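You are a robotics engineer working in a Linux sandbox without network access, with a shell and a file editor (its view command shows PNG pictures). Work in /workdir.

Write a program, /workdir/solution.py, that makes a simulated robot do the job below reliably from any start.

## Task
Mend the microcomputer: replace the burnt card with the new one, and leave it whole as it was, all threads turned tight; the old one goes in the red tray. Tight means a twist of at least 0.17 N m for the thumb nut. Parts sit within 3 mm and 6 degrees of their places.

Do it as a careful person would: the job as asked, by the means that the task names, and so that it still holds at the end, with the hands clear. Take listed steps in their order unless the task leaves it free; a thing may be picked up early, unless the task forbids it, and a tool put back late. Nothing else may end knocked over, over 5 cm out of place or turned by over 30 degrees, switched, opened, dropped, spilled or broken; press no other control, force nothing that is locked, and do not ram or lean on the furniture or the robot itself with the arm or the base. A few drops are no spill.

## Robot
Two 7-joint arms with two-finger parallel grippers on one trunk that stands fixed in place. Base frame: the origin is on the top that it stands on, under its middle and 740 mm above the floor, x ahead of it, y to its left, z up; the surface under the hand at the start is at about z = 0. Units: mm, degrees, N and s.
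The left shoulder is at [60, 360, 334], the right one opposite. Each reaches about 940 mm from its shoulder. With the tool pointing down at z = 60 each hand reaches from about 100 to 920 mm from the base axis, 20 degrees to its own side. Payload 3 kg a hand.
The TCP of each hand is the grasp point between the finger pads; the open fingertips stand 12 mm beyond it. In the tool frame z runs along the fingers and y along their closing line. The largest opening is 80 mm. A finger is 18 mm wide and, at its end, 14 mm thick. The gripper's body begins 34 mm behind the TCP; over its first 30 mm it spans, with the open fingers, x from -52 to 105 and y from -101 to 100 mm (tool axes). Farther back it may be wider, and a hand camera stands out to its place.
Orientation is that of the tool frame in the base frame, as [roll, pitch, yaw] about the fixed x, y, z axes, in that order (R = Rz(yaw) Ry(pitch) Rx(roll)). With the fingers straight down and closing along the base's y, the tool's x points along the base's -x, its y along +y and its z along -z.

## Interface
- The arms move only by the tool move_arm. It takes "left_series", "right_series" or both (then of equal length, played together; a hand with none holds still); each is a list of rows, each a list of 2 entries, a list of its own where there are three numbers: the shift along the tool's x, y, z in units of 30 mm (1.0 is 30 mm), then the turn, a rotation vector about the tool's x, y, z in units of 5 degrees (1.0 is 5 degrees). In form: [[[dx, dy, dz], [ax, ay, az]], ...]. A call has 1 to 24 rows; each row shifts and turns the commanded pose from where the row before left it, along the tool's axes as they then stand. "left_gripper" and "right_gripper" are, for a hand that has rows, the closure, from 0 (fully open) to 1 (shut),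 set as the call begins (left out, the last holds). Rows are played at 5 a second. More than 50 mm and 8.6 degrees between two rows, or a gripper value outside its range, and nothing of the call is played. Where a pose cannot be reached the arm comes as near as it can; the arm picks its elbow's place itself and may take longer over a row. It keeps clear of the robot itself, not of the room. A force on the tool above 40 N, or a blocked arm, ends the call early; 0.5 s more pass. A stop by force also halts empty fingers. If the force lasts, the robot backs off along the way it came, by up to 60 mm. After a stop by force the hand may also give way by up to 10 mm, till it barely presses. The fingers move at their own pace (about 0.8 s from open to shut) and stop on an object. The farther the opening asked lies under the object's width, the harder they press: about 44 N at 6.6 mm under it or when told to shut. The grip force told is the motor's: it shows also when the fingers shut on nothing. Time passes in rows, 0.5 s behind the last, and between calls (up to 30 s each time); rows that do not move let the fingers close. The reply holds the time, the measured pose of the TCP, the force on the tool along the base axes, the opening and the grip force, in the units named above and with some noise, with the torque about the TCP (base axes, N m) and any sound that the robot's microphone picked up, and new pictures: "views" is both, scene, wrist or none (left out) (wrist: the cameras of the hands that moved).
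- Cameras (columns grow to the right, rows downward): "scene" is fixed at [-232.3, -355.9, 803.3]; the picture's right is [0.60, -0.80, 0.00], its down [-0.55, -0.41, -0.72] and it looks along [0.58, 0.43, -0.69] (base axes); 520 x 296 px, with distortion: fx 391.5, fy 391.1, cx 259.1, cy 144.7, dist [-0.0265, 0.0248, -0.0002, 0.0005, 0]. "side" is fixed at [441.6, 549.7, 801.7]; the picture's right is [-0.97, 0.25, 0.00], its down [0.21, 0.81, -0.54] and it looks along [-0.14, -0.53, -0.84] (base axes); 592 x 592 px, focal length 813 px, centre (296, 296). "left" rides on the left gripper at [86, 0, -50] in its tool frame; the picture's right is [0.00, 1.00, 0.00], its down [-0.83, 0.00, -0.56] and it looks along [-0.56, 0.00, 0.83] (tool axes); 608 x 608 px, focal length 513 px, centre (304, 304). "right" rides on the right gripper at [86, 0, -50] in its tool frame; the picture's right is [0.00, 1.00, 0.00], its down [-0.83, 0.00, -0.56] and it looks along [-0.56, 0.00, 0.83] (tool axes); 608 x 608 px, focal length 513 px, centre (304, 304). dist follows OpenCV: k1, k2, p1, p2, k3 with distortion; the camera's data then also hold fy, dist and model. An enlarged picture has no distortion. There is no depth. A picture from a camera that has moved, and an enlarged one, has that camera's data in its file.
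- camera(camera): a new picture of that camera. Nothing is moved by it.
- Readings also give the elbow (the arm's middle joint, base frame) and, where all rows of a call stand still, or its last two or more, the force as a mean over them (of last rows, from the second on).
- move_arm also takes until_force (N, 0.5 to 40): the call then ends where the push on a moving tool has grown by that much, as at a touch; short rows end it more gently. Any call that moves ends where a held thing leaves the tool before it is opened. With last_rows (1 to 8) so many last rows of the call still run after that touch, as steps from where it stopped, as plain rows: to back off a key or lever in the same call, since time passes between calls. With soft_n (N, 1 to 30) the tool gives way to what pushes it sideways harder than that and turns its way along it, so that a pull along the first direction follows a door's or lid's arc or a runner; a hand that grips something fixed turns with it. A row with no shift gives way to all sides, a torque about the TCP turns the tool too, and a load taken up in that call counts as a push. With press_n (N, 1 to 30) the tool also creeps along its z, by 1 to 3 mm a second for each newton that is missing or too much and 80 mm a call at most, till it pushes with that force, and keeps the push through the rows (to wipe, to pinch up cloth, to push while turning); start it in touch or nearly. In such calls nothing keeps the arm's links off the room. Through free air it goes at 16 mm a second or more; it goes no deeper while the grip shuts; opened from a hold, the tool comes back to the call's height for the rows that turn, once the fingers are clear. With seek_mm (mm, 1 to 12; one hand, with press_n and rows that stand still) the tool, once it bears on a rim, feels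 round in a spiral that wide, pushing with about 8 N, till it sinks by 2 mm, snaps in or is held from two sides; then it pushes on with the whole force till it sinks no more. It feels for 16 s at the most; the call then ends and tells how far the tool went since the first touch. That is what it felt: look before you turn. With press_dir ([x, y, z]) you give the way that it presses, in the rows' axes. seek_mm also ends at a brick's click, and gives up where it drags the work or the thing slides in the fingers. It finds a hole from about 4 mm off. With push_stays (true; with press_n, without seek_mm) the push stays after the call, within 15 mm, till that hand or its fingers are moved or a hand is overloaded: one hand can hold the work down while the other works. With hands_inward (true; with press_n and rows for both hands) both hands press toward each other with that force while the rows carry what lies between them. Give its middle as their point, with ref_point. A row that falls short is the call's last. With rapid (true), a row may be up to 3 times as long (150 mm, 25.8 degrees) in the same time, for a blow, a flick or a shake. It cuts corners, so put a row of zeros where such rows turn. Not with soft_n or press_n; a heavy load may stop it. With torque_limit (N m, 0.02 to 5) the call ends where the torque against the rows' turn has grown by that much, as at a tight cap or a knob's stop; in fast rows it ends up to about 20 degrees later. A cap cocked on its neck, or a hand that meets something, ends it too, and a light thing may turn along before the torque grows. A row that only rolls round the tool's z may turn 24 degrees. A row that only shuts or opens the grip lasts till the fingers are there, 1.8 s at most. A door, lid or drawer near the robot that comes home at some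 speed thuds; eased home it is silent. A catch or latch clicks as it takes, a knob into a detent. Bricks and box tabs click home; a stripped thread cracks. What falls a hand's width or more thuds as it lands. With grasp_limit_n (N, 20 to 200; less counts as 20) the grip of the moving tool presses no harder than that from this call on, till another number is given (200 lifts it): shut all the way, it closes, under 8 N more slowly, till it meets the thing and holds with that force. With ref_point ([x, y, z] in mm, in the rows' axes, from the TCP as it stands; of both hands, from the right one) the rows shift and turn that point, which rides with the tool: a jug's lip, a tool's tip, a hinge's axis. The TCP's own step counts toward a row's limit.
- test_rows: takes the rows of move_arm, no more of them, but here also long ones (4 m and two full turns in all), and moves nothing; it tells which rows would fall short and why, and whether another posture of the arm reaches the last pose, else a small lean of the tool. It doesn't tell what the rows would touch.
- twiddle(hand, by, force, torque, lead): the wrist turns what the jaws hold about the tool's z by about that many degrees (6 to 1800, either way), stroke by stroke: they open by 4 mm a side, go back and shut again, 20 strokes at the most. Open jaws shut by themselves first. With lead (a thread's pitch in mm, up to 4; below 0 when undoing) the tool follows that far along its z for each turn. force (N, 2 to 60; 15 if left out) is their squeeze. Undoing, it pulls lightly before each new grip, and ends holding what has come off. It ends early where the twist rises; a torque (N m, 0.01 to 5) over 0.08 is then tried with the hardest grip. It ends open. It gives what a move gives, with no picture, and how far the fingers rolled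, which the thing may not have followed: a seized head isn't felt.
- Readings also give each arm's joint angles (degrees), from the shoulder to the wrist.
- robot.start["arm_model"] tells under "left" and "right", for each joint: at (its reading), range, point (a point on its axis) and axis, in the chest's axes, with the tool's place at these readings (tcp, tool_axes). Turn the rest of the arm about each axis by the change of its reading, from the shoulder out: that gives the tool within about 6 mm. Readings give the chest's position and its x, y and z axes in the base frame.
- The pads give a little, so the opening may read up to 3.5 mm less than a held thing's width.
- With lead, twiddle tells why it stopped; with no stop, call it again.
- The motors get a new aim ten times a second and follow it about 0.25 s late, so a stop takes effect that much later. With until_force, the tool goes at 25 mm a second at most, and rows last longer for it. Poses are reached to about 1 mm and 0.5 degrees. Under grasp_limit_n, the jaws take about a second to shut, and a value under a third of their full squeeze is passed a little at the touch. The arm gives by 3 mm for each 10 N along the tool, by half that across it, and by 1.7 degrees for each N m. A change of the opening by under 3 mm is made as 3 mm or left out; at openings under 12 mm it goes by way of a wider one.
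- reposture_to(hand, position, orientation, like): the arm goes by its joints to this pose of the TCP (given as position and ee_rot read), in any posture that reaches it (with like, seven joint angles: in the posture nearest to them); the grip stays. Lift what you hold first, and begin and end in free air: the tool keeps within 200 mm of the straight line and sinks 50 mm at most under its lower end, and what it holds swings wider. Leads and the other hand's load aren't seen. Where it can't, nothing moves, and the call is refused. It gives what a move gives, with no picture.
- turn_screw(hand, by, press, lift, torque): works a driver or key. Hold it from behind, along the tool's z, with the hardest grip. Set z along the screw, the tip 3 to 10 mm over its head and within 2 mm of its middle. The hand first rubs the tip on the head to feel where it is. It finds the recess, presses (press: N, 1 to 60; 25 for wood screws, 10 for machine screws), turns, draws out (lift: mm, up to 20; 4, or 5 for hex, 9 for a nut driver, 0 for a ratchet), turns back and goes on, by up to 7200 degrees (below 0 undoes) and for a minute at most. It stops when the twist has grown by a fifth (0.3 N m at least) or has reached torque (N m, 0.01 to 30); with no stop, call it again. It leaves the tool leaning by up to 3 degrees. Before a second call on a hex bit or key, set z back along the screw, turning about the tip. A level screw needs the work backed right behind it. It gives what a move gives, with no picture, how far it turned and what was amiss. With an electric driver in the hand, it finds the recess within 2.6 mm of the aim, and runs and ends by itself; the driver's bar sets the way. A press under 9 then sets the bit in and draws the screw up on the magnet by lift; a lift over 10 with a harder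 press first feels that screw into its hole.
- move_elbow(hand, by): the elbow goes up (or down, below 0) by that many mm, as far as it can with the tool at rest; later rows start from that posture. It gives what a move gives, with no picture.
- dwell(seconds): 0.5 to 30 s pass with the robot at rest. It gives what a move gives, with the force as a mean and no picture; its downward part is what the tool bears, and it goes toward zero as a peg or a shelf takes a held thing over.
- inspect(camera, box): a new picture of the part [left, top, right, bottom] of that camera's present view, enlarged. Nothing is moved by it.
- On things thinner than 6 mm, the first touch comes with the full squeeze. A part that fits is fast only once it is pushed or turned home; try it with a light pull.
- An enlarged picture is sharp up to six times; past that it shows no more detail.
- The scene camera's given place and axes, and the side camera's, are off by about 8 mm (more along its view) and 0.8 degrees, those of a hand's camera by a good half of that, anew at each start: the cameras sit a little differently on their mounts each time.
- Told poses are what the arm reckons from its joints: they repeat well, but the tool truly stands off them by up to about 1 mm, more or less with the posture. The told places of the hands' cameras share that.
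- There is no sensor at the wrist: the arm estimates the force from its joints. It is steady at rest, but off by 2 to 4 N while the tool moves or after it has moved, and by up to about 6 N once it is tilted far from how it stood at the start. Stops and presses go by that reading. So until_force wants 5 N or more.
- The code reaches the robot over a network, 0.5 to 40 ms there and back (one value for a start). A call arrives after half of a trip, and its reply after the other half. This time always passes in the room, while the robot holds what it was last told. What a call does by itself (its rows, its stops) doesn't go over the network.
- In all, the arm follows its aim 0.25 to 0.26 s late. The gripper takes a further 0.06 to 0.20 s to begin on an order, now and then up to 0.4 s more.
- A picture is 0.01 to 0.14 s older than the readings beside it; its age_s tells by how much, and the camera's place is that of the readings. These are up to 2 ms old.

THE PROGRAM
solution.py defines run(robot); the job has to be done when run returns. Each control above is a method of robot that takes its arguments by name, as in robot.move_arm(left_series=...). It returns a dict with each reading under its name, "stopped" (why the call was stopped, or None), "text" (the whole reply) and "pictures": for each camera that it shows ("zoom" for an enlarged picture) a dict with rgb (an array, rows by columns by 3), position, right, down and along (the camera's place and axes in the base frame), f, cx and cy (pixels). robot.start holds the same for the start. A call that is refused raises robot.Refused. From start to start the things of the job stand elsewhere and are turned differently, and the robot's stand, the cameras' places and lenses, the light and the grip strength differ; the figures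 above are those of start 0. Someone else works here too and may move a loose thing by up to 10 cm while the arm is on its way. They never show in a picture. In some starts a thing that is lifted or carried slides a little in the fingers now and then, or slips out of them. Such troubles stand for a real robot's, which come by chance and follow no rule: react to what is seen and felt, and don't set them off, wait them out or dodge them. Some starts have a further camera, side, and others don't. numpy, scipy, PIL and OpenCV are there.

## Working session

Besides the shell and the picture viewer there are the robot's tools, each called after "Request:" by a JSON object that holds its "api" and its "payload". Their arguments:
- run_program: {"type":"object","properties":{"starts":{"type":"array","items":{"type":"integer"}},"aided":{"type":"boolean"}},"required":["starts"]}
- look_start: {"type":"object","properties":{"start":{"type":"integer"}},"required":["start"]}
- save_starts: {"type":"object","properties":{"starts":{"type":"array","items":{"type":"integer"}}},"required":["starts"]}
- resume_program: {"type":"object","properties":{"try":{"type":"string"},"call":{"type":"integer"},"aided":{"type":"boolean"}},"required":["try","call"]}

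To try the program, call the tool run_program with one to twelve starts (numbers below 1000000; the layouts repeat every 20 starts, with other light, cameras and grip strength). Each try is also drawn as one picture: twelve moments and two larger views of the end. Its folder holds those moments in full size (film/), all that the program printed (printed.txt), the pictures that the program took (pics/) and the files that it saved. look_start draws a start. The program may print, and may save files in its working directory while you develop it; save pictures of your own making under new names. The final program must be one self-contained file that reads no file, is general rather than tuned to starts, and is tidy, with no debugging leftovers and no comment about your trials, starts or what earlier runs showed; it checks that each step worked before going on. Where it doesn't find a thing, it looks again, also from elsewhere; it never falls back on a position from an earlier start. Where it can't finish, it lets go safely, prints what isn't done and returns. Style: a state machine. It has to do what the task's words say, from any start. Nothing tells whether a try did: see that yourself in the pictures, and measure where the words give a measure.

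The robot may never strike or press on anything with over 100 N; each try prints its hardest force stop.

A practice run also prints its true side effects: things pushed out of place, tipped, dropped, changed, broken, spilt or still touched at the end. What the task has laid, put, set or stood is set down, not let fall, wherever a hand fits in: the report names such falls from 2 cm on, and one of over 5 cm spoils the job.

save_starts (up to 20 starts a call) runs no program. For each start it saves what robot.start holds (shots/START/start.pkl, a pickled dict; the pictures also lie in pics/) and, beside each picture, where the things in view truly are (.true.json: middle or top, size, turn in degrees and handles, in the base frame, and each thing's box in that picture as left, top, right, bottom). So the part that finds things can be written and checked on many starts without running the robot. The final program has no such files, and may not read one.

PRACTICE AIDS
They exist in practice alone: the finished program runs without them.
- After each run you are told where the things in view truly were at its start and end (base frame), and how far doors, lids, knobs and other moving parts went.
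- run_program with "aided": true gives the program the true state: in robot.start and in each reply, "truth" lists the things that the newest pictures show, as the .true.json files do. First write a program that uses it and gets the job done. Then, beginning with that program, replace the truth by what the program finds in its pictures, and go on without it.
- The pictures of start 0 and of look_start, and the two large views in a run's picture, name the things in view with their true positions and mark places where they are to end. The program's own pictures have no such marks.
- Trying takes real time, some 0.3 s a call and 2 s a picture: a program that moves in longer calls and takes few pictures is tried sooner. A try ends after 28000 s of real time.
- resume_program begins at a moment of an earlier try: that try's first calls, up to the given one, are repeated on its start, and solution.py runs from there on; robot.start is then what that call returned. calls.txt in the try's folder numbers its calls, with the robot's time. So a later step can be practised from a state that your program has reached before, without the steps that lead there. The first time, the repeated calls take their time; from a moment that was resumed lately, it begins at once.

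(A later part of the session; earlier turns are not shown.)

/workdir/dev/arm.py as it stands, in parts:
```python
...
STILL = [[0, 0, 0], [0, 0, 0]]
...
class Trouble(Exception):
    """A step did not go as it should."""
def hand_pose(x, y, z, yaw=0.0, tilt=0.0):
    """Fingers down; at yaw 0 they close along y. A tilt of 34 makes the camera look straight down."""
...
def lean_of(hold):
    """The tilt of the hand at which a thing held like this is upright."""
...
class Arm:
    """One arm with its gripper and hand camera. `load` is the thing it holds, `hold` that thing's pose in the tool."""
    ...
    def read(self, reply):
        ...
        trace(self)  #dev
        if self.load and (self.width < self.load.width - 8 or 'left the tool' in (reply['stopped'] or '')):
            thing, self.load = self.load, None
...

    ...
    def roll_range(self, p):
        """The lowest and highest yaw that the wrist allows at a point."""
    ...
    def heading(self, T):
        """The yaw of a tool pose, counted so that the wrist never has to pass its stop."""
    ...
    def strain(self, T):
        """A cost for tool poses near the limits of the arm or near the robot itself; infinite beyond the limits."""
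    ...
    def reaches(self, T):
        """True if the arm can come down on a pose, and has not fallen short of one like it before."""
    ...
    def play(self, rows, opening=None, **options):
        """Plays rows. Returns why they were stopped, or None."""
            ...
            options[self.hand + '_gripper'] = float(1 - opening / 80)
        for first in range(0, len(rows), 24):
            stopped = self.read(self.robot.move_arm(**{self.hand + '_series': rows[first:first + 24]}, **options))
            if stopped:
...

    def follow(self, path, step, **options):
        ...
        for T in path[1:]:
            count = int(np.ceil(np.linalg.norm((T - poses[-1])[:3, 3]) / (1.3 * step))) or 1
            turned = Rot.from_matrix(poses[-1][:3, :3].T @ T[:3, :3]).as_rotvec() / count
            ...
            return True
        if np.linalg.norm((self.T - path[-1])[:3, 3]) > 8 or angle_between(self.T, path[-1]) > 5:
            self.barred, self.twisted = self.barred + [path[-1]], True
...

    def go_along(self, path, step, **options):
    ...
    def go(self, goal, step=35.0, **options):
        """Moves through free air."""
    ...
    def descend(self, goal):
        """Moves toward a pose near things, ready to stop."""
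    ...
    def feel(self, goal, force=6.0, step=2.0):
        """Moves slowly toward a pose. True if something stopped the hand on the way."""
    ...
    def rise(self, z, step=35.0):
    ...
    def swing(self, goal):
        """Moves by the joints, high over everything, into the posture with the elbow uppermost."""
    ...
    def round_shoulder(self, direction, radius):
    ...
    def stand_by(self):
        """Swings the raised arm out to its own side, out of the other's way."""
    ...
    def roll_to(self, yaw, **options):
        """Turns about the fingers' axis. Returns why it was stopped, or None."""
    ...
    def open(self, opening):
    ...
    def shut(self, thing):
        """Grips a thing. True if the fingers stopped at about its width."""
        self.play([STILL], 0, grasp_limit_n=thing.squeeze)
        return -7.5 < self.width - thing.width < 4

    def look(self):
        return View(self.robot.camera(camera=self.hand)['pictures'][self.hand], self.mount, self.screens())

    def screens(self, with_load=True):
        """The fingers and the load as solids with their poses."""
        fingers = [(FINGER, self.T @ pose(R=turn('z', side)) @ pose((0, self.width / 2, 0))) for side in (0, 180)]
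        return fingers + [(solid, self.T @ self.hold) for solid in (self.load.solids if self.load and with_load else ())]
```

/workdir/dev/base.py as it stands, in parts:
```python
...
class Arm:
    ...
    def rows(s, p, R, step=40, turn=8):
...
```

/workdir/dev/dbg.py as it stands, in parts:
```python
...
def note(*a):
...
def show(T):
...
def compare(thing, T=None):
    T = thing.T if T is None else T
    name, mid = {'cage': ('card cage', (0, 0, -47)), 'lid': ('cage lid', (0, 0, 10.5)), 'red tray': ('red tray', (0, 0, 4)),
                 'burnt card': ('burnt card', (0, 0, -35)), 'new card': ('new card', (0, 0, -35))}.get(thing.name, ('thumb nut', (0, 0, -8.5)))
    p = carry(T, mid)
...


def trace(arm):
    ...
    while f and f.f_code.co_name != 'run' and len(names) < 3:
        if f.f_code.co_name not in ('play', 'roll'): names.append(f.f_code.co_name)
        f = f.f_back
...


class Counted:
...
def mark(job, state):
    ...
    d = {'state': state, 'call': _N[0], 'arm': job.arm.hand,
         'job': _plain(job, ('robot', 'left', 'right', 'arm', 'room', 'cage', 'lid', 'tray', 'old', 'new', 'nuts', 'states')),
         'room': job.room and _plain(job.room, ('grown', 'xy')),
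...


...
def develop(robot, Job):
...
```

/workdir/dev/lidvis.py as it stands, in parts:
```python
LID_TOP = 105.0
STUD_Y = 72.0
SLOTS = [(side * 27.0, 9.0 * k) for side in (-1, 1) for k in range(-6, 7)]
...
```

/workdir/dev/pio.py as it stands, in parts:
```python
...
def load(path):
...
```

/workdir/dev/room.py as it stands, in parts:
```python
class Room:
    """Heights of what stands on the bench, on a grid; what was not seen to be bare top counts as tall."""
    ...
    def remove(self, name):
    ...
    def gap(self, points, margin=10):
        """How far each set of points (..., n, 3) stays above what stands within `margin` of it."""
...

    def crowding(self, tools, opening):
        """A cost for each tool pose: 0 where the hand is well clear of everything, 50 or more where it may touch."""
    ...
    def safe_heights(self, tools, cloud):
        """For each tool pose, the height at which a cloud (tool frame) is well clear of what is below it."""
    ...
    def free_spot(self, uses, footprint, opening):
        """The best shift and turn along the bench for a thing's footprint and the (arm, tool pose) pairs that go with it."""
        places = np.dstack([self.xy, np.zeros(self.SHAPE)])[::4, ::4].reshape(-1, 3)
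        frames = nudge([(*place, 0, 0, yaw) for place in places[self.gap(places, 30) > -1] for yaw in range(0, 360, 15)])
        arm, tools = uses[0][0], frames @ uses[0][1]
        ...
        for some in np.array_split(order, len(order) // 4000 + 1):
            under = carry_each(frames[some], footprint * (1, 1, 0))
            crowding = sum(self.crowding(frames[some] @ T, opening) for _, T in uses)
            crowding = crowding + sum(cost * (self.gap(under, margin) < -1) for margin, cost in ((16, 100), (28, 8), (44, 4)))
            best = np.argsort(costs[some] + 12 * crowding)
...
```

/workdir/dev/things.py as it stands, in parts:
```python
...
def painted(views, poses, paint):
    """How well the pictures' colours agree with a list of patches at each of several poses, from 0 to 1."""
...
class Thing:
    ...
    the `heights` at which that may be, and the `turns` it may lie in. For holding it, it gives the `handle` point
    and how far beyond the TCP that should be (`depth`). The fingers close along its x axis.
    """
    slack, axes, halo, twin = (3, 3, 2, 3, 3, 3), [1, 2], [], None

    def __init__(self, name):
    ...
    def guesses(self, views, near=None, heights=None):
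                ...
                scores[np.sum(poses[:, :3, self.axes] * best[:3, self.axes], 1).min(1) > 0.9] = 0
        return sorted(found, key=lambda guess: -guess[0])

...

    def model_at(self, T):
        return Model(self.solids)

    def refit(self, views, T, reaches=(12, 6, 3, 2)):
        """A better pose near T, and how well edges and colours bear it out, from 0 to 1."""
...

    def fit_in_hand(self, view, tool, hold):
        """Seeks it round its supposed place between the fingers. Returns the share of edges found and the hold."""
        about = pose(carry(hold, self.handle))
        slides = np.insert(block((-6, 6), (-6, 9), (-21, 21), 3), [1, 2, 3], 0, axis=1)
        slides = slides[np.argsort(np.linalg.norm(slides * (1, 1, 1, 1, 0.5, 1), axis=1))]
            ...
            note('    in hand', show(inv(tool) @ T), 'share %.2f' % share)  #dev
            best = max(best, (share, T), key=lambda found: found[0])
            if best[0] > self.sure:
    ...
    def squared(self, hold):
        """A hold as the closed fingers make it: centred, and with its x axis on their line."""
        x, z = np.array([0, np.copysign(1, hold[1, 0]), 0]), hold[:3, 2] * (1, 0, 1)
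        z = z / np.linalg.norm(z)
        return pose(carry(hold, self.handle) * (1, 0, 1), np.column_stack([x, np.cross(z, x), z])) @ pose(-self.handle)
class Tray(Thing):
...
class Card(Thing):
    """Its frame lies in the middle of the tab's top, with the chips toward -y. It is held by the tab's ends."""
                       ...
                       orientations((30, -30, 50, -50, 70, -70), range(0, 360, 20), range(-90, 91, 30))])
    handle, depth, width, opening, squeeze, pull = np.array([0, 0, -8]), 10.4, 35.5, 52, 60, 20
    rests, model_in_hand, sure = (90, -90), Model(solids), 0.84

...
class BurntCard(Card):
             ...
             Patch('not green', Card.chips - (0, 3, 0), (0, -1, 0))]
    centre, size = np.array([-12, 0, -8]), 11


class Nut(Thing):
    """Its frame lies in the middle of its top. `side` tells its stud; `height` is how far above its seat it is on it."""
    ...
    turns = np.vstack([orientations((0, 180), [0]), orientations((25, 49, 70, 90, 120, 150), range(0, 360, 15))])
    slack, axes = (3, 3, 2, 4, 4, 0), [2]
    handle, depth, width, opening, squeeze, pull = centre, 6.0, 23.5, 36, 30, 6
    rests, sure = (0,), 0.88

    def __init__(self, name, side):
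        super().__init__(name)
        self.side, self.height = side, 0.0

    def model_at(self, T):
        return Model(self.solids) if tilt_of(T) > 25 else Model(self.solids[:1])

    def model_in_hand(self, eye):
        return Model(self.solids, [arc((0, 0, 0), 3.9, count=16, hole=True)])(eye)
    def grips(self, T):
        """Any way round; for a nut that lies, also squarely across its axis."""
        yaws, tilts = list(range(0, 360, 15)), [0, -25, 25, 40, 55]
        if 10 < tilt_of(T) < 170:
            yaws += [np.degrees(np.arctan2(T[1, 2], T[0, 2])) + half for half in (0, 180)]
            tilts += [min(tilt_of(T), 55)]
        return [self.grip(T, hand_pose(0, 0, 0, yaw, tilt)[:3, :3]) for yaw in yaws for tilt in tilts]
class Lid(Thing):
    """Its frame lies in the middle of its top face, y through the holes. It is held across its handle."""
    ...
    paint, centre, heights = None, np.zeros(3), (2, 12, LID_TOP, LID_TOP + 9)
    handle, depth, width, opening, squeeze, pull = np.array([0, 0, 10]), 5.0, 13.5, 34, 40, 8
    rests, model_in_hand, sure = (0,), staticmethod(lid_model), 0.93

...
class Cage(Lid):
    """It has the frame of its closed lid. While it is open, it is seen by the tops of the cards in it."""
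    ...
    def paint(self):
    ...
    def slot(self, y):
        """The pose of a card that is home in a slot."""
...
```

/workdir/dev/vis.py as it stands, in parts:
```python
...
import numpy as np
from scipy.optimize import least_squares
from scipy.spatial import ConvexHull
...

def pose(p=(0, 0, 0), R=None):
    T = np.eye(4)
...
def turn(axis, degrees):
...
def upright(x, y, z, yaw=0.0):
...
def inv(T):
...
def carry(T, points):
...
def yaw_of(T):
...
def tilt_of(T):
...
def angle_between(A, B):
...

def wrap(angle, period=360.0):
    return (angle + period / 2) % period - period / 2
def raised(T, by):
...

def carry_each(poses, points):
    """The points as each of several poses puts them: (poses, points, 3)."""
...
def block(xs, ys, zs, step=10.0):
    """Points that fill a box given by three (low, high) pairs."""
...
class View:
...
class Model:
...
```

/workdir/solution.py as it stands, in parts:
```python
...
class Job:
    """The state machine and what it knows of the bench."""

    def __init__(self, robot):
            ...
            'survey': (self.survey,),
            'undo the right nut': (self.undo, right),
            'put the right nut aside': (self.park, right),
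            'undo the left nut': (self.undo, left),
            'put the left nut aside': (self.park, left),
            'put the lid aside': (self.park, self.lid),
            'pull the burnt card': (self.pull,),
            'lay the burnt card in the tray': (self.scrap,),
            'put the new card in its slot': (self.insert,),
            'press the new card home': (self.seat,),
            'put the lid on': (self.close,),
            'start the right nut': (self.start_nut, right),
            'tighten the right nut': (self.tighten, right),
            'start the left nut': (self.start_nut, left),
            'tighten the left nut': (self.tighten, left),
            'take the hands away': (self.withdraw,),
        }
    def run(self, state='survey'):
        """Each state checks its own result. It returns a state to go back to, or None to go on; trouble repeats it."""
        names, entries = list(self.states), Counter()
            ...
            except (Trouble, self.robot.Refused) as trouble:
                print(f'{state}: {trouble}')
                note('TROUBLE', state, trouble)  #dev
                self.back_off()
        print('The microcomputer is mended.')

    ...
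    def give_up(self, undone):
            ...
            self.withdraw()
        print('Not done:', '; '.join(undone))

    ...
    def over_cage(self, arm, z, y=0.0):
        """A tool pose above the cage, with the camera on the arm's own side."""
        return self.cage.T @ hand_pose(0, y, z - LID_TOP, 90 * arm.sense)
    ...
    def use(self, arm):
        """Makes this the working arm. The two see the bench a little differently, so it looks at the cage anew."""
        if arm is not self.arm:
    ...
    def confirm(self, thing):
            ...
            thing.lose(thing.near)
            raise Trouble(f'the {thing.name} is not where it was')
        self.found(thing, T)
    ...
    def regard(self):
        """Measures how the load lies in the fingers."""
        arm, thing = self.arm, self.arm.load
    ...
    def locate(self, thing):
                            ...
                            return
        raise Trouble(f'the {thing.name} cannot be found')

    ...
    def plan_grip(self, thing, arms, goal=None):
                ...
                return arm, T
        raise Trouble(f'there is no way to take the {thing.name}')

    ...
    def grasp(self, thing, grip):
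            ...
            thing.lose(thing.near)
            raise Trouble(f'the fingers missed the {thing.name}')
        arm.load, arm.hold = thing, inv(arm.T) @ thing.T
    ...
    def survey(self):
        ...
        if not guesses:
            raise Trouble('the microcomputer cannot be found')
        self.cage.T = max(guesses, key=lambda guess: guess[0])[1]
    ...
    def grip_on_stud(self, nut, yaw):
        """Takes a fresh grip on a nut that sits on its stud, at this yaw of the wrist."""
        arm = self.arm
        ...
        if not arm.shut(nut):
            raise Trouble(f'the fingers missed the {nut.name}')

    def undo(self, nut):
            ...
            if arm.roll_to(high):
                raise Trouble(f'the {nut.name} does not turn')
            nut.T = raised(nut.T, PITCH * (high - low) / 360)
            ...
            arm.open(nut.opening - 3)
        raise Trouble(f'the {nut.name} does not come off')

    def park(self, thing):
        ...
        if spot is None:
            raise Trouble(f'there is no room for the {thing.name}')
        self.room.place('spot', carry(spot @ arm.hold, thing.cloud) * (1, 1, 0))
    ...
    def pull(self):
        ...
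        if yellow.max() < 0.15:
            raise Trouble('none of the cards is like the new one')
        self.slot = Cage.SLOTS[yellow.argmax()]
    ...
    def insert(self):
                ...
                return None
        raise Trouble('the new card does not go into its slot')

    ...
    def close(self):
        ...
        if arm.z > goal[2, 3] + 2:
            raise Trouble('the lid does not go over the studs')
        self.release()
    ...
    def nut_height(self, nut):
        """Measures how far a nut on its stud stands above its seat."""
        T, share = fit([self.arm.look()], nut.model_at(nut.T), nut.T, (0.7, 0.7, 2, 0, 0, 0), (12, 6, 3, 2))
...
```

```bash
cd /workdir/dev; python - <<'EOF'
import re
def sub(f,a,b,n=1):
    s=open(f).read(); assert s.count(a)>=1,(f,a); open(f,'w').write(s.replace(a,b) if n==0 else s.replace(a,b,n))
sub('vis.py',"from scipy.optimize import","from scipy.ndimage import maximum_filter1d\nfrom scipy.optimize import")
sub('vis.py','''def wrap(angle''','''def distance(A, B):
    return np.linalg.norm((A - B)[:3, 3])


def wrap(angle''')
sub('vis.py','''def carry_each(''','''def drawn_back(T, by):
    """A tool pose moved back along its fingers."""
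    return T @ pose((0, 0, -by))


def carry_each(''')
sub('arm.py',"(self.width < self.load.width - 8 or","(self.width < 0.6 * self.load.width or")
sub('arm.py',"return -7.5 < self.width - thing.width < 4","return 0.6 * thing.width < self.width < thing.width + 4")
sub('arm.py',"np.linalg.norm((T - poses[-1])[:3, 3])","distance(T, poses[-1])")
sub('arm.py',"np.linalg.norm((self.T - path[-1])[:3, 3])","distance(self.T, path[-1])")
sub('arm.py','''    def look(self):
        return View(self.robot.camera(camera=self.hand)['pictures'][self.hand], self.mount, self.screens())

    def screens(self, with_load=True):
        """The fingers and the load as solids with their poses."""
        fingers = [(FINGER, self.T @ pose(R=turn('z', side)) @ pose((0, self.width / 2, 0))) for side in (0, 180)]
        return fingers + [(solid, self.T @ self.hold) for solid in (self.load.solids if self.load and with_load else ())]''',
'''    def look(self, at_load=False):
        """A new picture, in which the fingers count as screens; so does the load, unless it is what is looked at."""
        screens = [(FINGER, self.T @ pose(R=turn('z', side)) @ pose((0, self.width / 2, 0))) for side in (0, 180)]
        if self.load and not at_load:
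            screens += [(solid, self.T @ self.hold) for solid in self.load.solids]
        return View(self.robot.camera(camera=self.hand)['pictures'][self.hand], self.mount, screens)''')
sub('things.py','''    and how far beyond the TCP that should be (`depth`). The fingers close along its x axis.
    """
    slack, axes, halo, twin = (3, 3, 2, 3, 3, 3), [1, 2], [], None
''','''    and how far beyond the TCP that should be (`depth`); the fingers close along its x axis. It comes free within
    `lift` mm and `pull` N, lies on the bench at the tilts `rests`, and is fitted with the hand's tilt within `leans`.
    """
    slack, axes, halo, level, leans = (3, 3, 2, 3, 3, 3), [1, 2], [], 3, (-15, 20)
''')
sub('things.py','''    def fit_in_hand(self''','''    def measure(self, view):
        return self.refit([view], self.T)

    def kept_turn(self, T):
        """1 if a pose is turned like the last one, down to -1 for the opposite."""
        return np.sum(T[:3, self.axes] * self.last[:3, self.axes], 0).min()

    def fit_in_hand(self''')
sub('things.py',"(-21, 21), 3)","(-48, 48), 3)")
sub('things.py','''        x, z = np.array([0, np.copysign(1, hold[1, 0]), 0]), hold[:3, 2] * (1, 0, 1)
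''','''        if abs(hold[1, 2]) > 0.6:
            return hold
        x, z = np.array([0, np.copysign(1, hold[1, 0]), 0]), hold[:3, 2] * (1, 0, 1)
''')
sub('things.py','''    handle, depth, width, opening, squeeze, pull = np.array([0, 0, -8]), 10.4, 35.5, 52, 60, 20
''','''    handle, depth, width, opening, squeeze, lift, pull = np.array([0, 0, -8]), 10.4, 35.5, 52, 60, 45, 20
''')
sub('things.py','''    centre, size = np.array([-12, 0, -8]), 11
''','''    centre, size, leans = np.array([-12, 0, -8]), 11, (-180, 180)
''')
sub('things.py','''    slack, axes = (3, 3, 2, 4, 4, 0), [2]
    handle, depth, width, opening, squeeze, pull = centre, 6.0, 23.5, 36, 30, 6
''','''    slack, axes, level = (3, 3, 2, 4, 4, 0), [2], 12
    handle, depth, width, opening, squeeze, lift, pull = centre, 6.0, 23.5, 36, 30, 10, 6
''')
sub('things.py','''        self.side, self.height = side, 0.0
''','''        self.side, self.height = side, 0.0

    def lose(self, last=None):
        super().lose(last)
        self.height = None
''')
sub('things.py',"[0, -25, 25, 40, 55]","[0, -25, 25, 40, 50]")
sub('things.py',"min(tilt_of(T), 55)","min(tilt_of(T), 50)")
sub('things.py','''    handle, depth, width, opening, squeeze, pull = np.array([0, 0, 10]), 5.0, 13.5, 34, 40, 8
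''','''    handle, depth, width, opening, squeeze, lift, pull = np.array([0, 0, 10]), 5.0, 13.5, 34, 40, 16, 9
''')
sub('things.py','''    def model_at(self, T):
        return lid_model

''','''    def measure(self, view):
        """The vent slots repeat, so the whole pattern is sought too."""
        starts = [self.T] + [T for _, T in self.guesses([view], self.T[:3, 3], [self.T[2, 3]])[:1]]
        return max((self.refit([view], T) for T in starts), key=first)

    def model_at(self, T):
        return lid_model

''')
sub('things.py',"best = max(best, (share, T), key=lambda found: found[0])","best = max(best, (share, T), key=first)")
sub('things.py',"return sorted(found, key=lambda guess: -guess[0])","return sorted(found, key=first, reverse=True)")
sub('vis.py','''def pose(p=''','''def first(pair):
    return pair[0]


def pose(p=''')
sub('arm.py','''        for first in range(0, len(rows), 24):
            stopped = self.read(self.robot.move_arm(**{self.hand + '_series': rows[first:first + 24]}, **options))''','''        for start in range(0, len(rows), 24):
            stopped = self.read(self.robot.move_arm(**{self.hand + '_series': rows[start:start + 24]}, **options))''')
sub('room.py','''    def crowding(self''','''    def height(self, points, margin):
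        """The height of the tallest thing within `margin` of each set of points, seen from above."""
        return -self.gap(points * (1, 1, 0), margin)

    def crowding(self''')
sub('room.py',"places[self.gap(places, 30) > -1]","places[self.height(places, 30) < 1]")
sub('room.py',"places = np.dstack([self.xy, np.zeros(self.SHAPE)])[::4, ::4].reshape(-1, 3)","places = np.dstack([self.xy, np.zeros(self.SHAPE)])[::4, ::4].reshape(-1, 1, 3)")
sub('room.py',"for place in places[self.height(places, 30) < 1] for","for place in places[self.height(places, 30) < 1, 0] for")
sub('room.py',"under = carry_each(frames[some], footprint * (1, 1, 0))","under = carry_each(frames[some], footprint)")
sub('room.py',"cost * (self.gap(under, margin) < -1)","cost * (self.height(under, margin) > 1)")
EOF
cat > job.py <<'EOF'


STAND = block((-42, 42), (-24, 24), (-32, -32))
PITCH, THREAD = 1.0, 6.3
LOW_TILTS, PIVOT_TILTS = (-25, 50), (-46, 70)


class Job:
    """The state machine and what it knows of the bench."""

    def __init__(self, robot):
        self.robot = robot
        self.left, self.right = Arm(robot, 'left'), Arm(robot, 'right')
        self.arm, self.room, self.slot, self.presses = self.left, None, None, 0
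        self.cage, self.lid, self.tray = Cage('cage'), Lid('lid'), Tray('red tray')
        self.old, self.new = BurntCard('burnt card'), Card('new card')
        self.nuts = right, left = Nut('right nut', -1), Nut('left nut', 1)
        # A nut is turned by the arm from the other side, whose wrist has room to roll there.
        self.usual = {right: self.left, left: self.right, self.lid: self.left, self.old: self.left, self.new: self.right}
        self.states = {
            'survey the bench': (self.survey,),
            'undo the right nut': (self.undo, right),
            'put the right nut aside': (self.park, right),
            'undo the left nut': (self.undo, left),
            'put the left nut aside': (self.park, left),
            'put the lid aside': (self.park, self.lid),
            'pull the burnt card': (self.pull,),
            'lay the burnt card in the tray': (self.scrap,),
            'put the new card in its slot': (self.insert,),
            'press the new card home': (self.seat,),
            'put the lid on': (self.close,),
            'set the right nut on its stud': (self.set_nut, right),
            'tighten the right nut': (self.tighten, right),
            'set the left nut on its stud': (self.set_nut, left),
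            'tighten the left nut': (self.tighten, left),
            'take the hands away': (self.withdraw,),
        }

    def run(self, state='survey the bench'):
        """Each state checks its own result. It returns a state to go back to, or None to go on; trouble repeats it."""
        names, entries = list(self.states), Counter()
        while state:
            entries[state] += 1
            if entries[state] > 9:
                return self.give_up(names[names.index(state):])
            action, *things = self.states[state]
            mark(self, state)  #dev
            try:
                state = action(*things) or (names + [None])[names.index(state) + 1]
            except (Trouble, self.robot.Refused) as trouble:
                print(f'{state}: {trouble}')
                note('TROUBLE', state, trouble)  #dev
                self.back_off()
        print('The microcomputer is mended.')

    def trying(self):
        return suppress(Trouble, self.robot.Refused)

    def back_off(self):
        arm = self.arm
        with self.trying():
            if not arm.load and 8 < arm.width < 45:
                arm.open(arm.width + 10)
            if arm.z < 220:
                arm.feel(raised(arm.T, 45), 12, 5)
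        if arm.twisted:
            with self.trying():
                arm.rise(320)
            with self.trying():
                if arm.z > 250:
                    arm.swing(self.over_cage(arm, 360))

    def give_up(self, undone):
        arm = self.arm
        with self.trying():
            if arm.load:
                self.put_down()
        with self.trying():
            if arm.load:
                arm.feel(raised(arm.T, -arm.z), 6, 4)
        with self.trying():
            if arm.load:
                self.release()
        with self.trying():
            self.withdraw()
        print('Not done:', '; '.join(undone))

    # Moving about

    def over_cage(self, arm, z, y=0.0):
        """A tool pose above the cage, with the camera on the arm's own side."""
        return self.cage.last @ hand_pose(0, y, z - LID_TOP, 90 * arm.sense)

    def travel(self, goal, **options):
        """Brings the working hand to a pose: up, over whatever stands between, and down."""
        arm = self.arm
        step = 25 if arm.load else 35
        path = arm.path(goal, step, 3)
        safe = np.maximum(self.room.safe_heights(path, arm.cloud), 0 if arm.load else 150)
        safe = np.minimum(np.maximum.accumulate(safe), np.maximum.accumulate(safe[::-1])[::-1])
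        path[:, 2, 3] = np.maximum(path[:, 2, 3], maximum_filter1d(safe, 7, mode='nearest'))
        arm.rise(path[0, 2, 3], step)
        arm.go_along(path[::3], step, **options)
        if arm.z > goal[2, 3] + 2:
            arm.descend(goal) if arm.load else arm.go(goal, 20)

    def other(self, arm):
        return self.right if arm is self.left else self.left

    def use(self, arm):
        """Makes this the working arm."""
        if arm is not self.arm:
            self.withdraw()
            self.arm = arm
            arm.swing(arm.round_shoulder(0, 380))
            arm.swing(self.over_cage(arm, 360))
        if arm.mount is None:
            self.calibrate()
        return arm

    def withdraw(self):
        if self.room:
            self.travel(self.over_cage(self.arm, 360))
        self.arm.stand_by()

    # Looking

    def found(self, thing, T):
        """Notes where a thing is, and with it whatever it stands in or carries."""
        thing.T = thing.last = upright(*T[:3, 3], yaw_of(T)) if tilt_of(T) < thing.level else T
        self.room.place(thing.name, carry(T, thing.cloud))
        compare(thing)  #dev
        if thing is self.new and tilt_of(T) < 10 and abs(T[2, 3] - 76) < 8:
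            self.room.place('stand', carry(T, STAND))
        if thing is self.cage and self.cage.closed:
            self.found(self.lid, T)
            for nut in self.nuts:
                if nut.height is not None:
                    self.on_stud(nut, nut.height)

    def stud(self, nut, height):
        """The pose of a nut on its stud, this high above its seat."""
        return self.cage.T @ pose((0, nut.side * STUD_Y, nut.LENGTH + height))

    def on_stud(self, nut, height):
        nut.height = height
        self.found(nut, self.stud(nut, height))

    def calibrate(self):
        """Finds where the working hand's camera truly sits, from three views of the closed lid."""
        arm, views = self.arm, []
        arm.go(self.over_cage(arm, 300))
        for _, T in self.cage.guesses([arm.look()]):
            self.cage.last = T
        arm.go(self.over_cage(arm, 220))
        middle = arm.heading(arm.T)
        for yaw in (middle - 90 * arm.sense, middle + 90 * arm.sense, middle):
            arm.roll_to(yaw)
            views.append(arm.look())
        result = calibrate(views, self.cage.last)
        if result is None:
            raise Trouble('the lid is not seen clearly')
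        arm.mount, self.cage.T = result
        self.cage.last = self.cage.T
        note('    mount', show(arm.mount))  #dev

    def confirm(self, thing):
        """Checks that a thing is still where it was, and measures it anew. Returns the picture."""
        view, before = self.arm.look(), thing.T
        merit, T = thing.measure(view)
        if merit < 0.5:
            thing.lose()
            raise Trouble(f'the {thing.name} is not where it was')
        self.found(thing, T)
        if distance(T, before) > 10:
            raise Trouble(f'the {thing.name} has moved')
        return view

    def see_cage(self, arm, z, y=0.0):
        """Measures the cage, which stands loose, with the arm that is to work on it."""
        self.locate(self.cage)
        self.travel(self.over_cage(self.use(arm), z, y))
        return self.confirm(self.cage)

    def regard(self):
        """Measures how the load lies in the fingers."""
        arm, thing = self.arm, self.arm.load
        share, hold = thing.fit_in_hand(arm.look(at_load=True), arm.T, arm.hold)
        if share > 0.5:
            arm.hold = hold
        note('    hold', show(arm.hold), 'lean %.1f share %.2f' % (lean_of(arm.hold), share)); compare(thing, arm.T @ arm.hold)  #dev

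    def views_of(self, place, height):
        """Pictures of a place from two sides, by an arm that can take them; none if neither can."""
        eye = pose((86, 0, -50))
        level = np.array([upright(*place, yaw) @ hand_pose(64 - 0.45 * height, 0, height) for yaw in range(0, 360, 20)])
        for arm in [self.arm] if self.arm.load else [self.arm, self.other(self.arm)]:
            tools = level.copy()
            tools[:, 2, 3] = np.maximum(tools[:, 2, 3], self.room.safe_heights(tools, arm.cloud))
            sights = np.linspace(place, (tools @ eye)[:, :3, 3], 16, axis=1)[:, 2:]
            costs = (arm.strain(tools) + (tools - level)[:, 2, 3] / 8 + 12 * (self.room.gap(sights, 4) < 0)
                     + np.abs(arm.heading(tools) - arm.heading(arm.T)) / 90)
            chosen = []
            for T in tools[np.argsort(costs)[:np.sum(costs < 22)]]:
                if all(angle_between(T, other) > 70 for other in chosen) and arm.reaches(T):
                    chosen.append(T)
                if len(chosen) == 2:
                    self.use(arm)
                    return [self.travel(T, opening=None if arm.load else 80) or arm.look() for T in chosen]
        return []

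    def candidates(self, thing, views, near=None):
        """Rough poses of a thing in two pictures, best first. The other nut does not count."""
        taken = [nut.middle for nut in self.nuts if thing in self.nuts and nut.T is not None]
        guesses = [guess for pair in (views, views[::-1]) if pair for guess in thing.guesses(pair, near)]
        return sorted(((score, T) for score, T in guesses if score > 0.35
                       and all(np.linalg.norm(carry(T, thing.centre) - place) > 14 for place in taken)), key=first, reverse=True)

    def examine(self, thing, place):
        """Looks closely at a place. True if the thing is there."""
        views, best = self.views_of(place, 150), (0, None)
        for score, T in self.candidates(thing, views, place)[:6]:
            merit, T = thing.refit(views, T, (18, 10, 6, 3, 2))
            best = max(best, (merit + score / 2 + 0.04 * thing.kept_turn(T), T), key=first)
        note('    examine', thing.name, place, round(best[0], 2), show(best[1]))  #dev
        if best[0] > 0.85:
            self.found(thing, best[1])
        return thing.T is not None

    def places_to_examine(self, thing):
        """Under its last place; then wherever something like it shows, over wider and wider rings about that."""
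        near, tried = thing.middle, []
        yield np.r_[near[:2], min(near[2], self.room.height(near[None], 12) + 15)]
        for radius, count in ((0, 1), (170, 6), (340, 10)):
            for place in arc(near * (1, 1, 0), radius, count=count).points:
                for score, T in self.candidates(thing, self.views_of(place, 290))[:4]:
                    spot = carry(T, thing.centre)
                    if all(np.linalg.norm(spot - other) > 25 for other in tried):
                        tried.append(spot)
                        yield spot

    def locate(self, thing):
        """Seeks a thing that is lost. A nut may turn out to have fallen on its stud."""
        if thing.T is not None or thing is self.arm.load:
            return
        if not any(self.examine(thing, place) for place in self.places_to_examine(thing)):
            raise Trouble(f'the {thing.name} cannot be found')
        if thing in self.nuts and thing.bottom > LID_TOP - 5 and tilt_of(thing.T) < 20:
            self.see_cage(self.arm, 200)
            offset = carry(inv(self.stud(thing, 0)), thing.T[:3, 3])
            if np.hypot(*offset[:2]) < 4 and offset[2] < THREAD + 3:
                self.on_stud(thing, offset[2])

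    # Taking and putting

    def able(self, thing, arm, hold):
        """True if this arm can bring a thing to its place, holding it this way round."""
        if thing in (self.lid, self.new):
            goal = self.cage.last if thing is self.lid else self.cage.slot(self.slot)
            yaw = arm.heading(goal @ inv(hold))
            return np.isfinite(arm.strain(hand_pose(*goal[:3, 3], yaw)))
        return arm is self.usual[thing]

    def hindrance(self, thing, arm, hold):
        """0 for a hold in which a thing can go to its place; else a cost for the changes of grip it needs."""
        lean, across = lean_of(hold), abs(hold[1, 2])
        beyond = max(thing.leans[0] - lean, lean - thing.leans[1], 0)
        return 30 * (not self.able(thing, arm, hold)) + (30 + beyond / 3) * (beyond > 0) + 90 * across * (across > 0.3)

    def plan_grip(self, thing):
        """The cost, arm and tool pose of the best way to take a thing."""
        tools = np.array(thing.grips(thing.T))
        self.room.remove(thing.name)
        crowding = np.maximum(*(self.room.crowding(drawn_back(tools, back), thing.opening) for back in (0, 25)))
        self.room.place(thing.name, carry(thing.T, thing.cloud))
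        options = [(cost + arm.strain(T) + 8 * (arm is not self.usual[thing]) + self.hindrance(thing, arm, hold)
                    + 0.15 * abs(lean_of(hold)) + 30 * abs(hold[1, 2]), arm, T)
                   for cost, T in zip(crowding, tools) if cost < 100
                   for hold in [inv(T) @ thing.T] for arm in (self.left, self.right)]
        for cost, arm, T in sorted(options, key=first):
            if arm.reaches(T) and arm.reaches(drawn_back(T, 45)):
                note('    grip', arm.hand, round(cost, 1), show(T))  #dev
                return cost, arm, T
        raise Trouble(f'there is no way to take the {thing.name}')

    def take(self, thing):
        self.locate(thing)
        _, arm, grip = self.plan_grip(thing)
        self.use(arm)
        self.travel(drawn_back(grip, 45), opening=thing.opening)
        self.confirm(thing)
        self.grasp(thing, min(thing.grips(thing.T), key=lambda T: angle_between(T, grip)))
        self.lift()

    def grasp(self, thing, grip):
        arm = self.arm
        arm.go(drawn_back(grip, 35), 10)
        touched = arm.feel(drawn_back(grip, 6), 9, 5) or arm.feel(grip, 6, 1.5)
        missed = distance(arm.T, grip) > 3.5
        if touched:
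            arm.go(drawn_back(arm.T, 2))
        if missed or not arm.shut(thing):
            thing.lose()
            arm.barred += [grip] * missed
            raise Trouble(f'the fingers missed the {thing.name}')
        self.hold(thing)

    def hold(self, thing):
        self.arm.load, self.arm.hold = thing, thing.squared(inv(self.arm.T) @ thing.T)
        self.room.remove(thing.name)

    def lift(self):
        """Lifts the load clear of its seat. A card that stands askew is first set straight, so that it does not bind."""
        arm, thing = self.arm, self.arm.load
        T = arm.T @ arm.hold
        if isinstance(thing, Card) and 3 < tilt_of(T) < 25:
            straight = upright(*carry(T, (0, 0, -55)), yaw_of(T)) @ pose((0, 0, 55))
            arm.feel(straight @ inv(arm.hold), 10)
        if arm.feel(raised(arm.T, thing.lift), thing.pull, 2.5):
            arm.feel(raised(arm.T, -thing.lift), thing.pull, 2)
            self.release()
            thing.lose()
            raise Trouble(f'the {thing.name} is caught')
        if thing is self.lid:
            self.cage.closed = False
        if isinstance(thing, Card):
            self.regard()

    def lower(self, goal):
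        """Lowers the load till it touches; that has to be at about the goal's height."""
        arm = self.arm
        if arm.feel(raised(goal, 10), 9, 5):
            raise Trouble(f'something was in the way of the {arm.load.name}')
        arm.feel(raised(goal, -8), 5, 1.2)

    def release(self):
        """Lets the load go where it is and draws the hand back."""
        arm, thing = self.arm, self.arm.load
        self.found(thing, arm.T @ arm.hold)
        arm.open(thing.opening)
        arm.go(drawn_back(arm.T, 45), 15)

    def resting(self, tilt):
        """The tool pose over the origin, at this tilt, in which the hand or its load just touches the bench."""
        tool = hand_pose(0, 0, 0, 0, tilt)
        return raised(tool, -carry(tool, self.arm.cloud)[:, 2].min())

    def touch_bench(self, tool, *next_uses):
        """Sets the load on a free spot that also suits the first of the next uses (arm, tool pose) that it can."""
        arm, thing = self.arm, self.arm.load
        footprint = carry(tool @ arm.hold, thing.cloud)
        spots = (self.room.free_spot([(arm, raised(tool, 4)), use], footprint, thing.opening) for use in next_uses)
        spot = next((spot for spot in spots if spot is not None), None)
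        note('    spot', show(spot))  #dev
        if spot is None:
            raise Trouble(f'there is no room for the {thing.name}')
        self.room.place('doubtful spot', carry(spot, footprint) * (1, 1, 0))
        self.travel(raised(spot @ tool, 30))
        self.lower(spot @ tool)
        self.room.remove('doubtful spot')

    def put_down(self):
        """Puts the load on the bench, as nearly at rest as the hand allows, where it can be taken in a better grip."""
        arm, thing, lean = self.arm, self.arm.load, lean_of(self.arm.hold)
        wanted = min((wrap(lean + rest) for rest in thing.rests), key=lambda tilt: abs(tilt - 15))
        tilt = np.clip(wanted, *LOW_TILTS)
        again = hand_pose(0, 0, 18, 0, np.clip(wrap(tilt - lean), *LOW_TILTS))
        taker = arm if self.able(thing, arm, arm.hold) else self.other(arm)
        self.touch_bench(self.resting(tilt), (taker, again), (arm, again), (arm, raised(self.resting(tilt), 4)))
        self.release()
        if abs(wanted - tilt) > 5 or tilt_of(thing.T) > 15:
            thing.lose()
        else:
            self.confirm(thing)

    def pivot(self):
        """Stands the card on the bench and, gripping it lightly, swings the hand about its tab till it is in line."""
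        arm, card, lean = self.arm, self.arm.load, lean_of(self.arm.hold)
        hinge = carry(arm.hold, (0, 0, -5))
        swung = pose(hinge) @ pose(R=turn('y', -lean)) @ pose(-hinge)
        self.touch_bench(self.resting(lean), (arm, self.resting(lean) @ swung))
        count = int(np.ceil(abs(lean) / 12))
        for _ in range(count):
            arm.play([STILL] + [[[0, 0, 0], [0, -lean / count / 20, 0]]] * 4, 0, grasp_limit_n=20,
                     ref_point=hinge.tolist(), press_n=8, press_dir=(-arm.T[2, :3]).tolist())
        arm.hold = inv(swung) @ arm.hold
        arm.shut(card)
        arm.go(raised(arm.T, 20), 5)
        self.regard()

    def fetch(self, thing):
        """Gets a thing into a hand that can bring it to its place; if need be, by way of the bench."""
        for _ in range(6):
            if self.arm.load is not thing:
                self.take(thing)
            arm = self.arm
            if not self.hindrance(thing, arm, arm.hold):
                return arm
            if thing is self.new and self.able(thing, arm, arm.hold) and PIVOT_TILTS[0] < lean_of(arm.hold) < PIVOT_TILTS[1]:
                self.pivot()
            else:
                self.put_down()
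        raise Trouble(f'the {thing.name} cannot be got into a good grip')

    def aim(self, thing):
        """Measures the load once more, over its place."""
        self.regard()
        if self.hindrance(thing, self.arm, self.arm.hold):
            raise Trouble(f'the {thing.name} has turned in the fingers')

    # The states

    def survey(self):
        arm, views = self.left, []
        for either in (self.left, self.right):
            either.rise(400)
        self.right.stand_by()
        for x, y in ((410, 450), (320, 140), (300, -110)):
            arm.swing(hand_pose(x, y, 430, 0, 34))
            views.append(arm.look())
        guesses = [guess for view in views for guess in self.cage.guesses([view])]
        if not guesses:
            raise Trouble('the microcomputer cannot be found')
        self.cage.last = max(guesses, key=first)[1]
        arm.swing(self.over_cage(arm, 360))
        self.calibrate()
        for view in views:
            view.T = view.told @ arm.mount
        self.room = Room(views, [self.left.shoulder, self.right.shoulder])
        self.found(self.cage, self.cage.T)
        for thing, height in ((self.tray, 24), (self.new, 68)):
            guesses = [guess for k in range(3) for guess in thing.guesses(views[k:] + views[:k], None, [height])]
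            score, T = max(guesses, key=first, default=(0, None))
            note('    survey', thing.name, round(score, 2), show(T))  #dev
            if score > 0.5:
                self.found(thing, T)
            thing.lose(thing.T if score > 0.5 else self.cage.T)

    def grip_on_stud(self, nut, yaw):
        """Takes a fresh grip on a nut that sits on its stud, at this yaw of the wrist."""
        arm = self.arm
        arm.roll_to(yaw, opening=nut.opening - 3)
        grip = nut.grip(nut.T, hand_pose(0, 0, 0, yaw)[:3, :3])
        if arm.z > grip[2, 3] + 10:
            arm.go(raised(grip, 20), 10)
            touched = arm.feel(grip, 8, 4)
        else:
            touched = arm.go(grip)
        if touched or not arm.shut(nut):
            nut.lose()
            raise Trouble(f'the fingers missed the {nut.name}')

    def undo(self, nut):
        if nut.height is None:
            return
        arm = self.usual[nut]
        self.see_cage(arm, 165, nut.side * STUD_Y)
        low, high = arm.roll_range(nut.middle)
        for _ in range(14):
            self.grip_on_stud(nut, low)
            if arm.roll_to(high):
                raise Trouble(f'the {nut.name} does not turn')
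            self.on_stud(nut, min(nut.height + PITCH * (high - low) / 360, THREAD))
            before = arm.z
            if nut.height > THREAD / 2 and not arm.feel(raised(arm.T, 6), 5, 1):
                nut.T, nut.height = raised(nut.T, arm.z - before), None
                self.hold(nut)
                return self.lift()
            arm.open(nut.opening - 3)
        raise Trouble(f'the {nut.name} does not come off')

    def park(self, thing):
        """Puts a thing down, upright and with room about it. One that has fallen like that may stay."""
        if self.arm.load is not thing:
            self.locate(thing)
            if thing in self.nuts and thing.height is not None:
                return f'undo the {thing.name}'
            self.room.remove(thing.name)
            clear = self.room.height(carry(thing.T, thing.cloud), 8) < 1
            if self.plan_grip(thing)[0] < 30 and clear and tilt_of(thing.T) < thing.level:
                return None
            self.take(thing)
        self.put_down()
        return f'put the {thing.name} aside'

    def plan_lay(self, arm, hold):
        """The cost and tool pose for holding the burnt card as flat as the room allows, its low edge in the tray."""
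        tools = np.array([self.tray.T @ hand_pose(0, 0, 0, yaw, tilt) for tilt in range(-25, 56, 5) for yaw in range(0, 360, 10)])
        cards, costs = tools @ hold, []
        for tool, card in zip(tools, cards):
            down = -card[:2, 2] / (np.linalg.norm(card[:2, 2]) + 1e-6)
            tool[:2, 3] += self.tray.T[:2, 3] - carry(card, (0, 0, -70))[:2] + 35 * down
            tool[2, 3] += Tray.FLOOR - carry(tool @ hold, self.old.cloud)[:, 2].min()
            steep = abs(90 - tilt_of(card))
            costs.append(max(steep, 30) + 100 * (steep > 68) + 0.2 * abs(wrap(yaw_of(tool) - yaw_of(self.tray.T), 90)))
        costs = costs + arm.strain(tools) + self.room.crowding(tools, self.old.opening)
        return next(((costs[k], tools[k]) for k in np.argsort(costs) if costs[k] < 130 and arm.reaches(tools[k])), (np.inf, None))

    def pull(self):
        card = self.old
        if self.slot is not None and (card.T is None or self.arm.load):
            return
        self.use(self.left)
        self.locate(self.tray)
        view = self.see_cage(self.left, 165)
        yellow = painted([view], np.array([self.cage.slot(y) for y in Cage.SLOTS]), Card.paint[:1])
        note('    slots', yellow)  #dev
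        if yellow.max() < 0.15:
            raise Trouble('none of the cards is like the new one')
        self.slot = Cage.SLOTS[yellow.argmax()]
        self.found(card, self.cage.slot(self.slot))
        grips = [self.slot_grip(card, self.left, tilt) for tilt in (0, -15, 25)]
        costs = [self.plan_lay(self.left, inv(grip) @ card.T)[0] for grip in grips]
        note('    lays', np.array(costs))  #dev
        self.grasp_in_slot(card, grips[np.argmin(np.add(costs, (0, 12, 12)))])
        self.cage.filled = [y for y in Cage.SLOTS if y != self.slot]
        self.lift()

    def slot_grip(self, card, arm, tilt):
        like = card.T @ hand_pose(0, 0, 0, 90 * arm.sense, tilt)
        return min(card.grips(card.T), key=lambda T: angle_between(T, like))

    def grasp_in_slot(self, card, grip):
        self.arm.go(drawn_back(grip, 45), opening=card.opening)
        self.grasp(card, grip)

    def scrap(self):
        card, tray = self.old, self.tray
        self.locate(tray)
        if self.arm.load is not card:
            self.locate(card)
            offset = carry(inv(tray.T) @ card.T, (0, 0, -35))
            if np.abs(offset[:2]).max() < 30 and offset[2] < 22:
                return None
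            self.take(card)
        goal = self.plan_lay(self.arm, self.arm.hold)[1]
        note('    lay', show(goal))  #dev
        if goal is None:
            self.put_down()
            raise Trouble('the tray cannot be reached in this grip')
        self.travel(raised(goal, 45))
        before = tray.T
        self.confirm(tray)
        self.lower(pose(tray.T[:3, 3] - before[:3, 3]) @ goal)
        self.release()
        card.lose(tray.T)
        return 'lay the burnt card in the tray'

    def in_slot(self, card):
        """True if a card stands in the slot's guides."""
        offset = inv(self.cage.slot(self.slot)) @ card.T
        return np.all(np.abs(offset[:3, 3]) < (3, 5, 6)) and angle_between(offset, pose()) < 6

    def insert(self):
        card = self.new
        if not self.arm.load:
            self.use(self.right)
            self.locate(card)
        self.locate(self.cage)
        if not self.arm.load and self.in_slot(card):
            return
        arm = self.fetch(card)
        self.travel(raised(self.cage.slot(self.slot), 90) @ inv(arm.hold))
        self.confirm(self.cage)
        arm.descend(raised(self.cage.slot(self.slot), 50) @ inv(arm.hold))
        self.aim(card)
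        self.confirm(self.cage)
        goal = self.cage.slot(self.slot) @ inv(arm.hold)
        arm.go(raised(goal, 43), 5)
        arm.feel(raised(goal, -3), 8, 2)
        if arm.z > goal[2, 3] + 5:
            raise Trouble('the new card does not go into its slot')

    def seat(self):
        """The card is home when it has snapped in, or stands as low as the others after being pressed twice."""
        card = self.new
        if self.arm.load is not card:
            self.locate(card)
            if not self.in_slot(card):
                return 'put the new card in its slot'
            self.see_cage(self.right, 165)
            self.found(card, self.cage.slot(self.slot))
            self.grasp_in_slot(card, self.slot_grip(card, self.right, 0))
        arm = self.arm
        arm.play([STILL] * 10, press_n=28, press_dir=(-arm.T[2, :3]).tolist())
        snapped, self.presses = 'snap' in arm.reply['text'], self.presses + 1
        arm.feel(raised(arm.T, 9), 30, 2)
        self.release()
        view = self.see_cage(arm, 165)
        T, share = fit([view], Model(card.solids[:1]), self.cage.slot(self.slot), (2, 0.3, 3, 0, 2, 0), (12, 6, 3, 2))
        note('    seated', snapped, show(inv(self.cage.slot(self.slot)) @ T), share); compare(card, T)  #dev
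        if not snapped and (self.presses < 2 or T[2, 3] > self.cage.slot(self.slot)[2, 3] + 1.5):
            raise Trouble('the new card has not snapped in')
        self.cage.filled = Cage.SLOTS

    def lid_is_on(self):
        return distance(self.lid.T, self.cage.last) < 3.5 and angle_between(self.lid.T, self.cage.last) < 2

    def close(self):
        lid = self.lid
        if self.arm.load is not lid:
            self.locate(lid)
            if self.lid_is_on():
                self.cage.closed = True
                return self.found(self.cage, upright(*lid.T[:2, 3], LID_TOP, yaw_of(lid.T)))
            if lid.bottom < LID_TOP / 2:
                self.see_cage(self.plan_grip(lid)[1], 165)
        arm = self.fetch(lid)
        self.travel(raised(self.cage.last, 30) @ inv(arm.hold))
        self.aim(lid)
        goal = self.cage.last @ inv(arm.hold)
        arm.go(raised(goal, 18), 5)
        arm.feel(raised(goal, -6), 7, 1.5)
        if arm.z > goal[2, 3] + 2:
            self.put_down()
            raise Trouble('the lid does not go over the studs')
        self.release()
        self.confirm(lid)
        return 'put the lid on'

    def nut_over_stud(self, nut, height):
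        """The tool pose that holds a nut upright, with its foot over the stud, this high above its seat."""
        arm = self.arm
        tool = self.over_cage(arm, 0) @ pose(R=turn('y', lean_of(arm.hold)))
        foot = (0, 0, -nut.LENGTH)
        return pose(carry(self.stud(nut, height), foot) - carry(tool @ arm.hold, foot)) @ tool

    def set_nut(self, nut):
        self.locate(self.cage)
        self.locate(nut)
        if nut.height is not None:
            return
        arm = self.fetch(nut)
        self.travel(self.nut_over_stud(nut, 30))
        self.confirm(self.cage)
        self.aim(nut)
        seat = self.nut_over_stud(nut, 0)
        arm.go(raised(seat, 16), 5)
        arm.feel(raised(seat, 2), 5, 1)
        if arm.z > seat[2, 3] + THREAD + 2:
            arm.play([STILL] * 2, press_n=6, seek_mm=3)
        if arm.z > seat[2, 3] + THREAD + 2:
            raise Trouble(f'the {nut.name} does not go over its stud')
        self.release()
        self.on_stud(nut, THREAD)

    def gauge(self, nut):
        """Measures how far a nut on its stud stands above its seat."""
        T, share = fit([self.arm.look()], nut.model_at(nut.T), nut.T, (0.7, 0.7, 2, 0, 0, 0), (12, 6, 3, 2))
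        note('    height', show(T), round(share, 2)); compare(nut, T)  #dev
        if share > 0.5:
            self.on_stud(nut, nut.height + T[2, 3] - nut.T[2, 3])

    def tighten(self, nut):
        """Runs the nut down in long strokes, pressing till the thread has caught, and then pulls it tight."""
        again = f'set the {nut.name} on its stud'
        if nut.height is None:
            return again
        arm = self.usual[nut]
        self.see_cage(arm, 165, nut.side * STUD_Y)
        low, high = arm.roll_range(nut.middle)
        for stroke in range(14):
            self.grip_on_stud(nut, high)
            press = {'press_n': 5} if nut.height > THREAD - 1.2 else {}
            stopped = arm.roll_to(low, torque_limit=0.3, **press)
            self.on_stud(nut, nut.height - PITCH * (high - arm.heading(arm.T)) / 360)
            arm.open(nut.opening - 3)
            self.gauge(nut)
            if stopped or (stroke > 3 and nut.height > THREAD - 1.2):
                break
        if nut.height > 1.5:
            self.undo(nut)
            return again
        self.grip_on_stud(nut, (low + high) / 2)
        arm.read(self.robot.twiddle(hand=arm.hand, by=360, force=15, torque=0.3, lead=PITCH))
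        if 'rose to the torque' not in arm.reply['text']:
            raise Trouble(f'the {nut.name} is not tight yet')
        self.see_cage(arm, 165, nut.side * STUD_Y)
        return None


def run(robot):
    robot = Counted(robot)  #dev
    return develop(robot, Job)  #dev
    Job(robot).run()
EOF
sed -i "s/'nuts', 'states'))/'nuts', 'states', 'usual'))/" dbg.py
sed -i "s/not in ('play', 'roll')/not in ('play', 'follow', 'go_along', '<listcomp>', '<genexpr>')/" dbg.py
python build.py
```

```text
1847 lines
```

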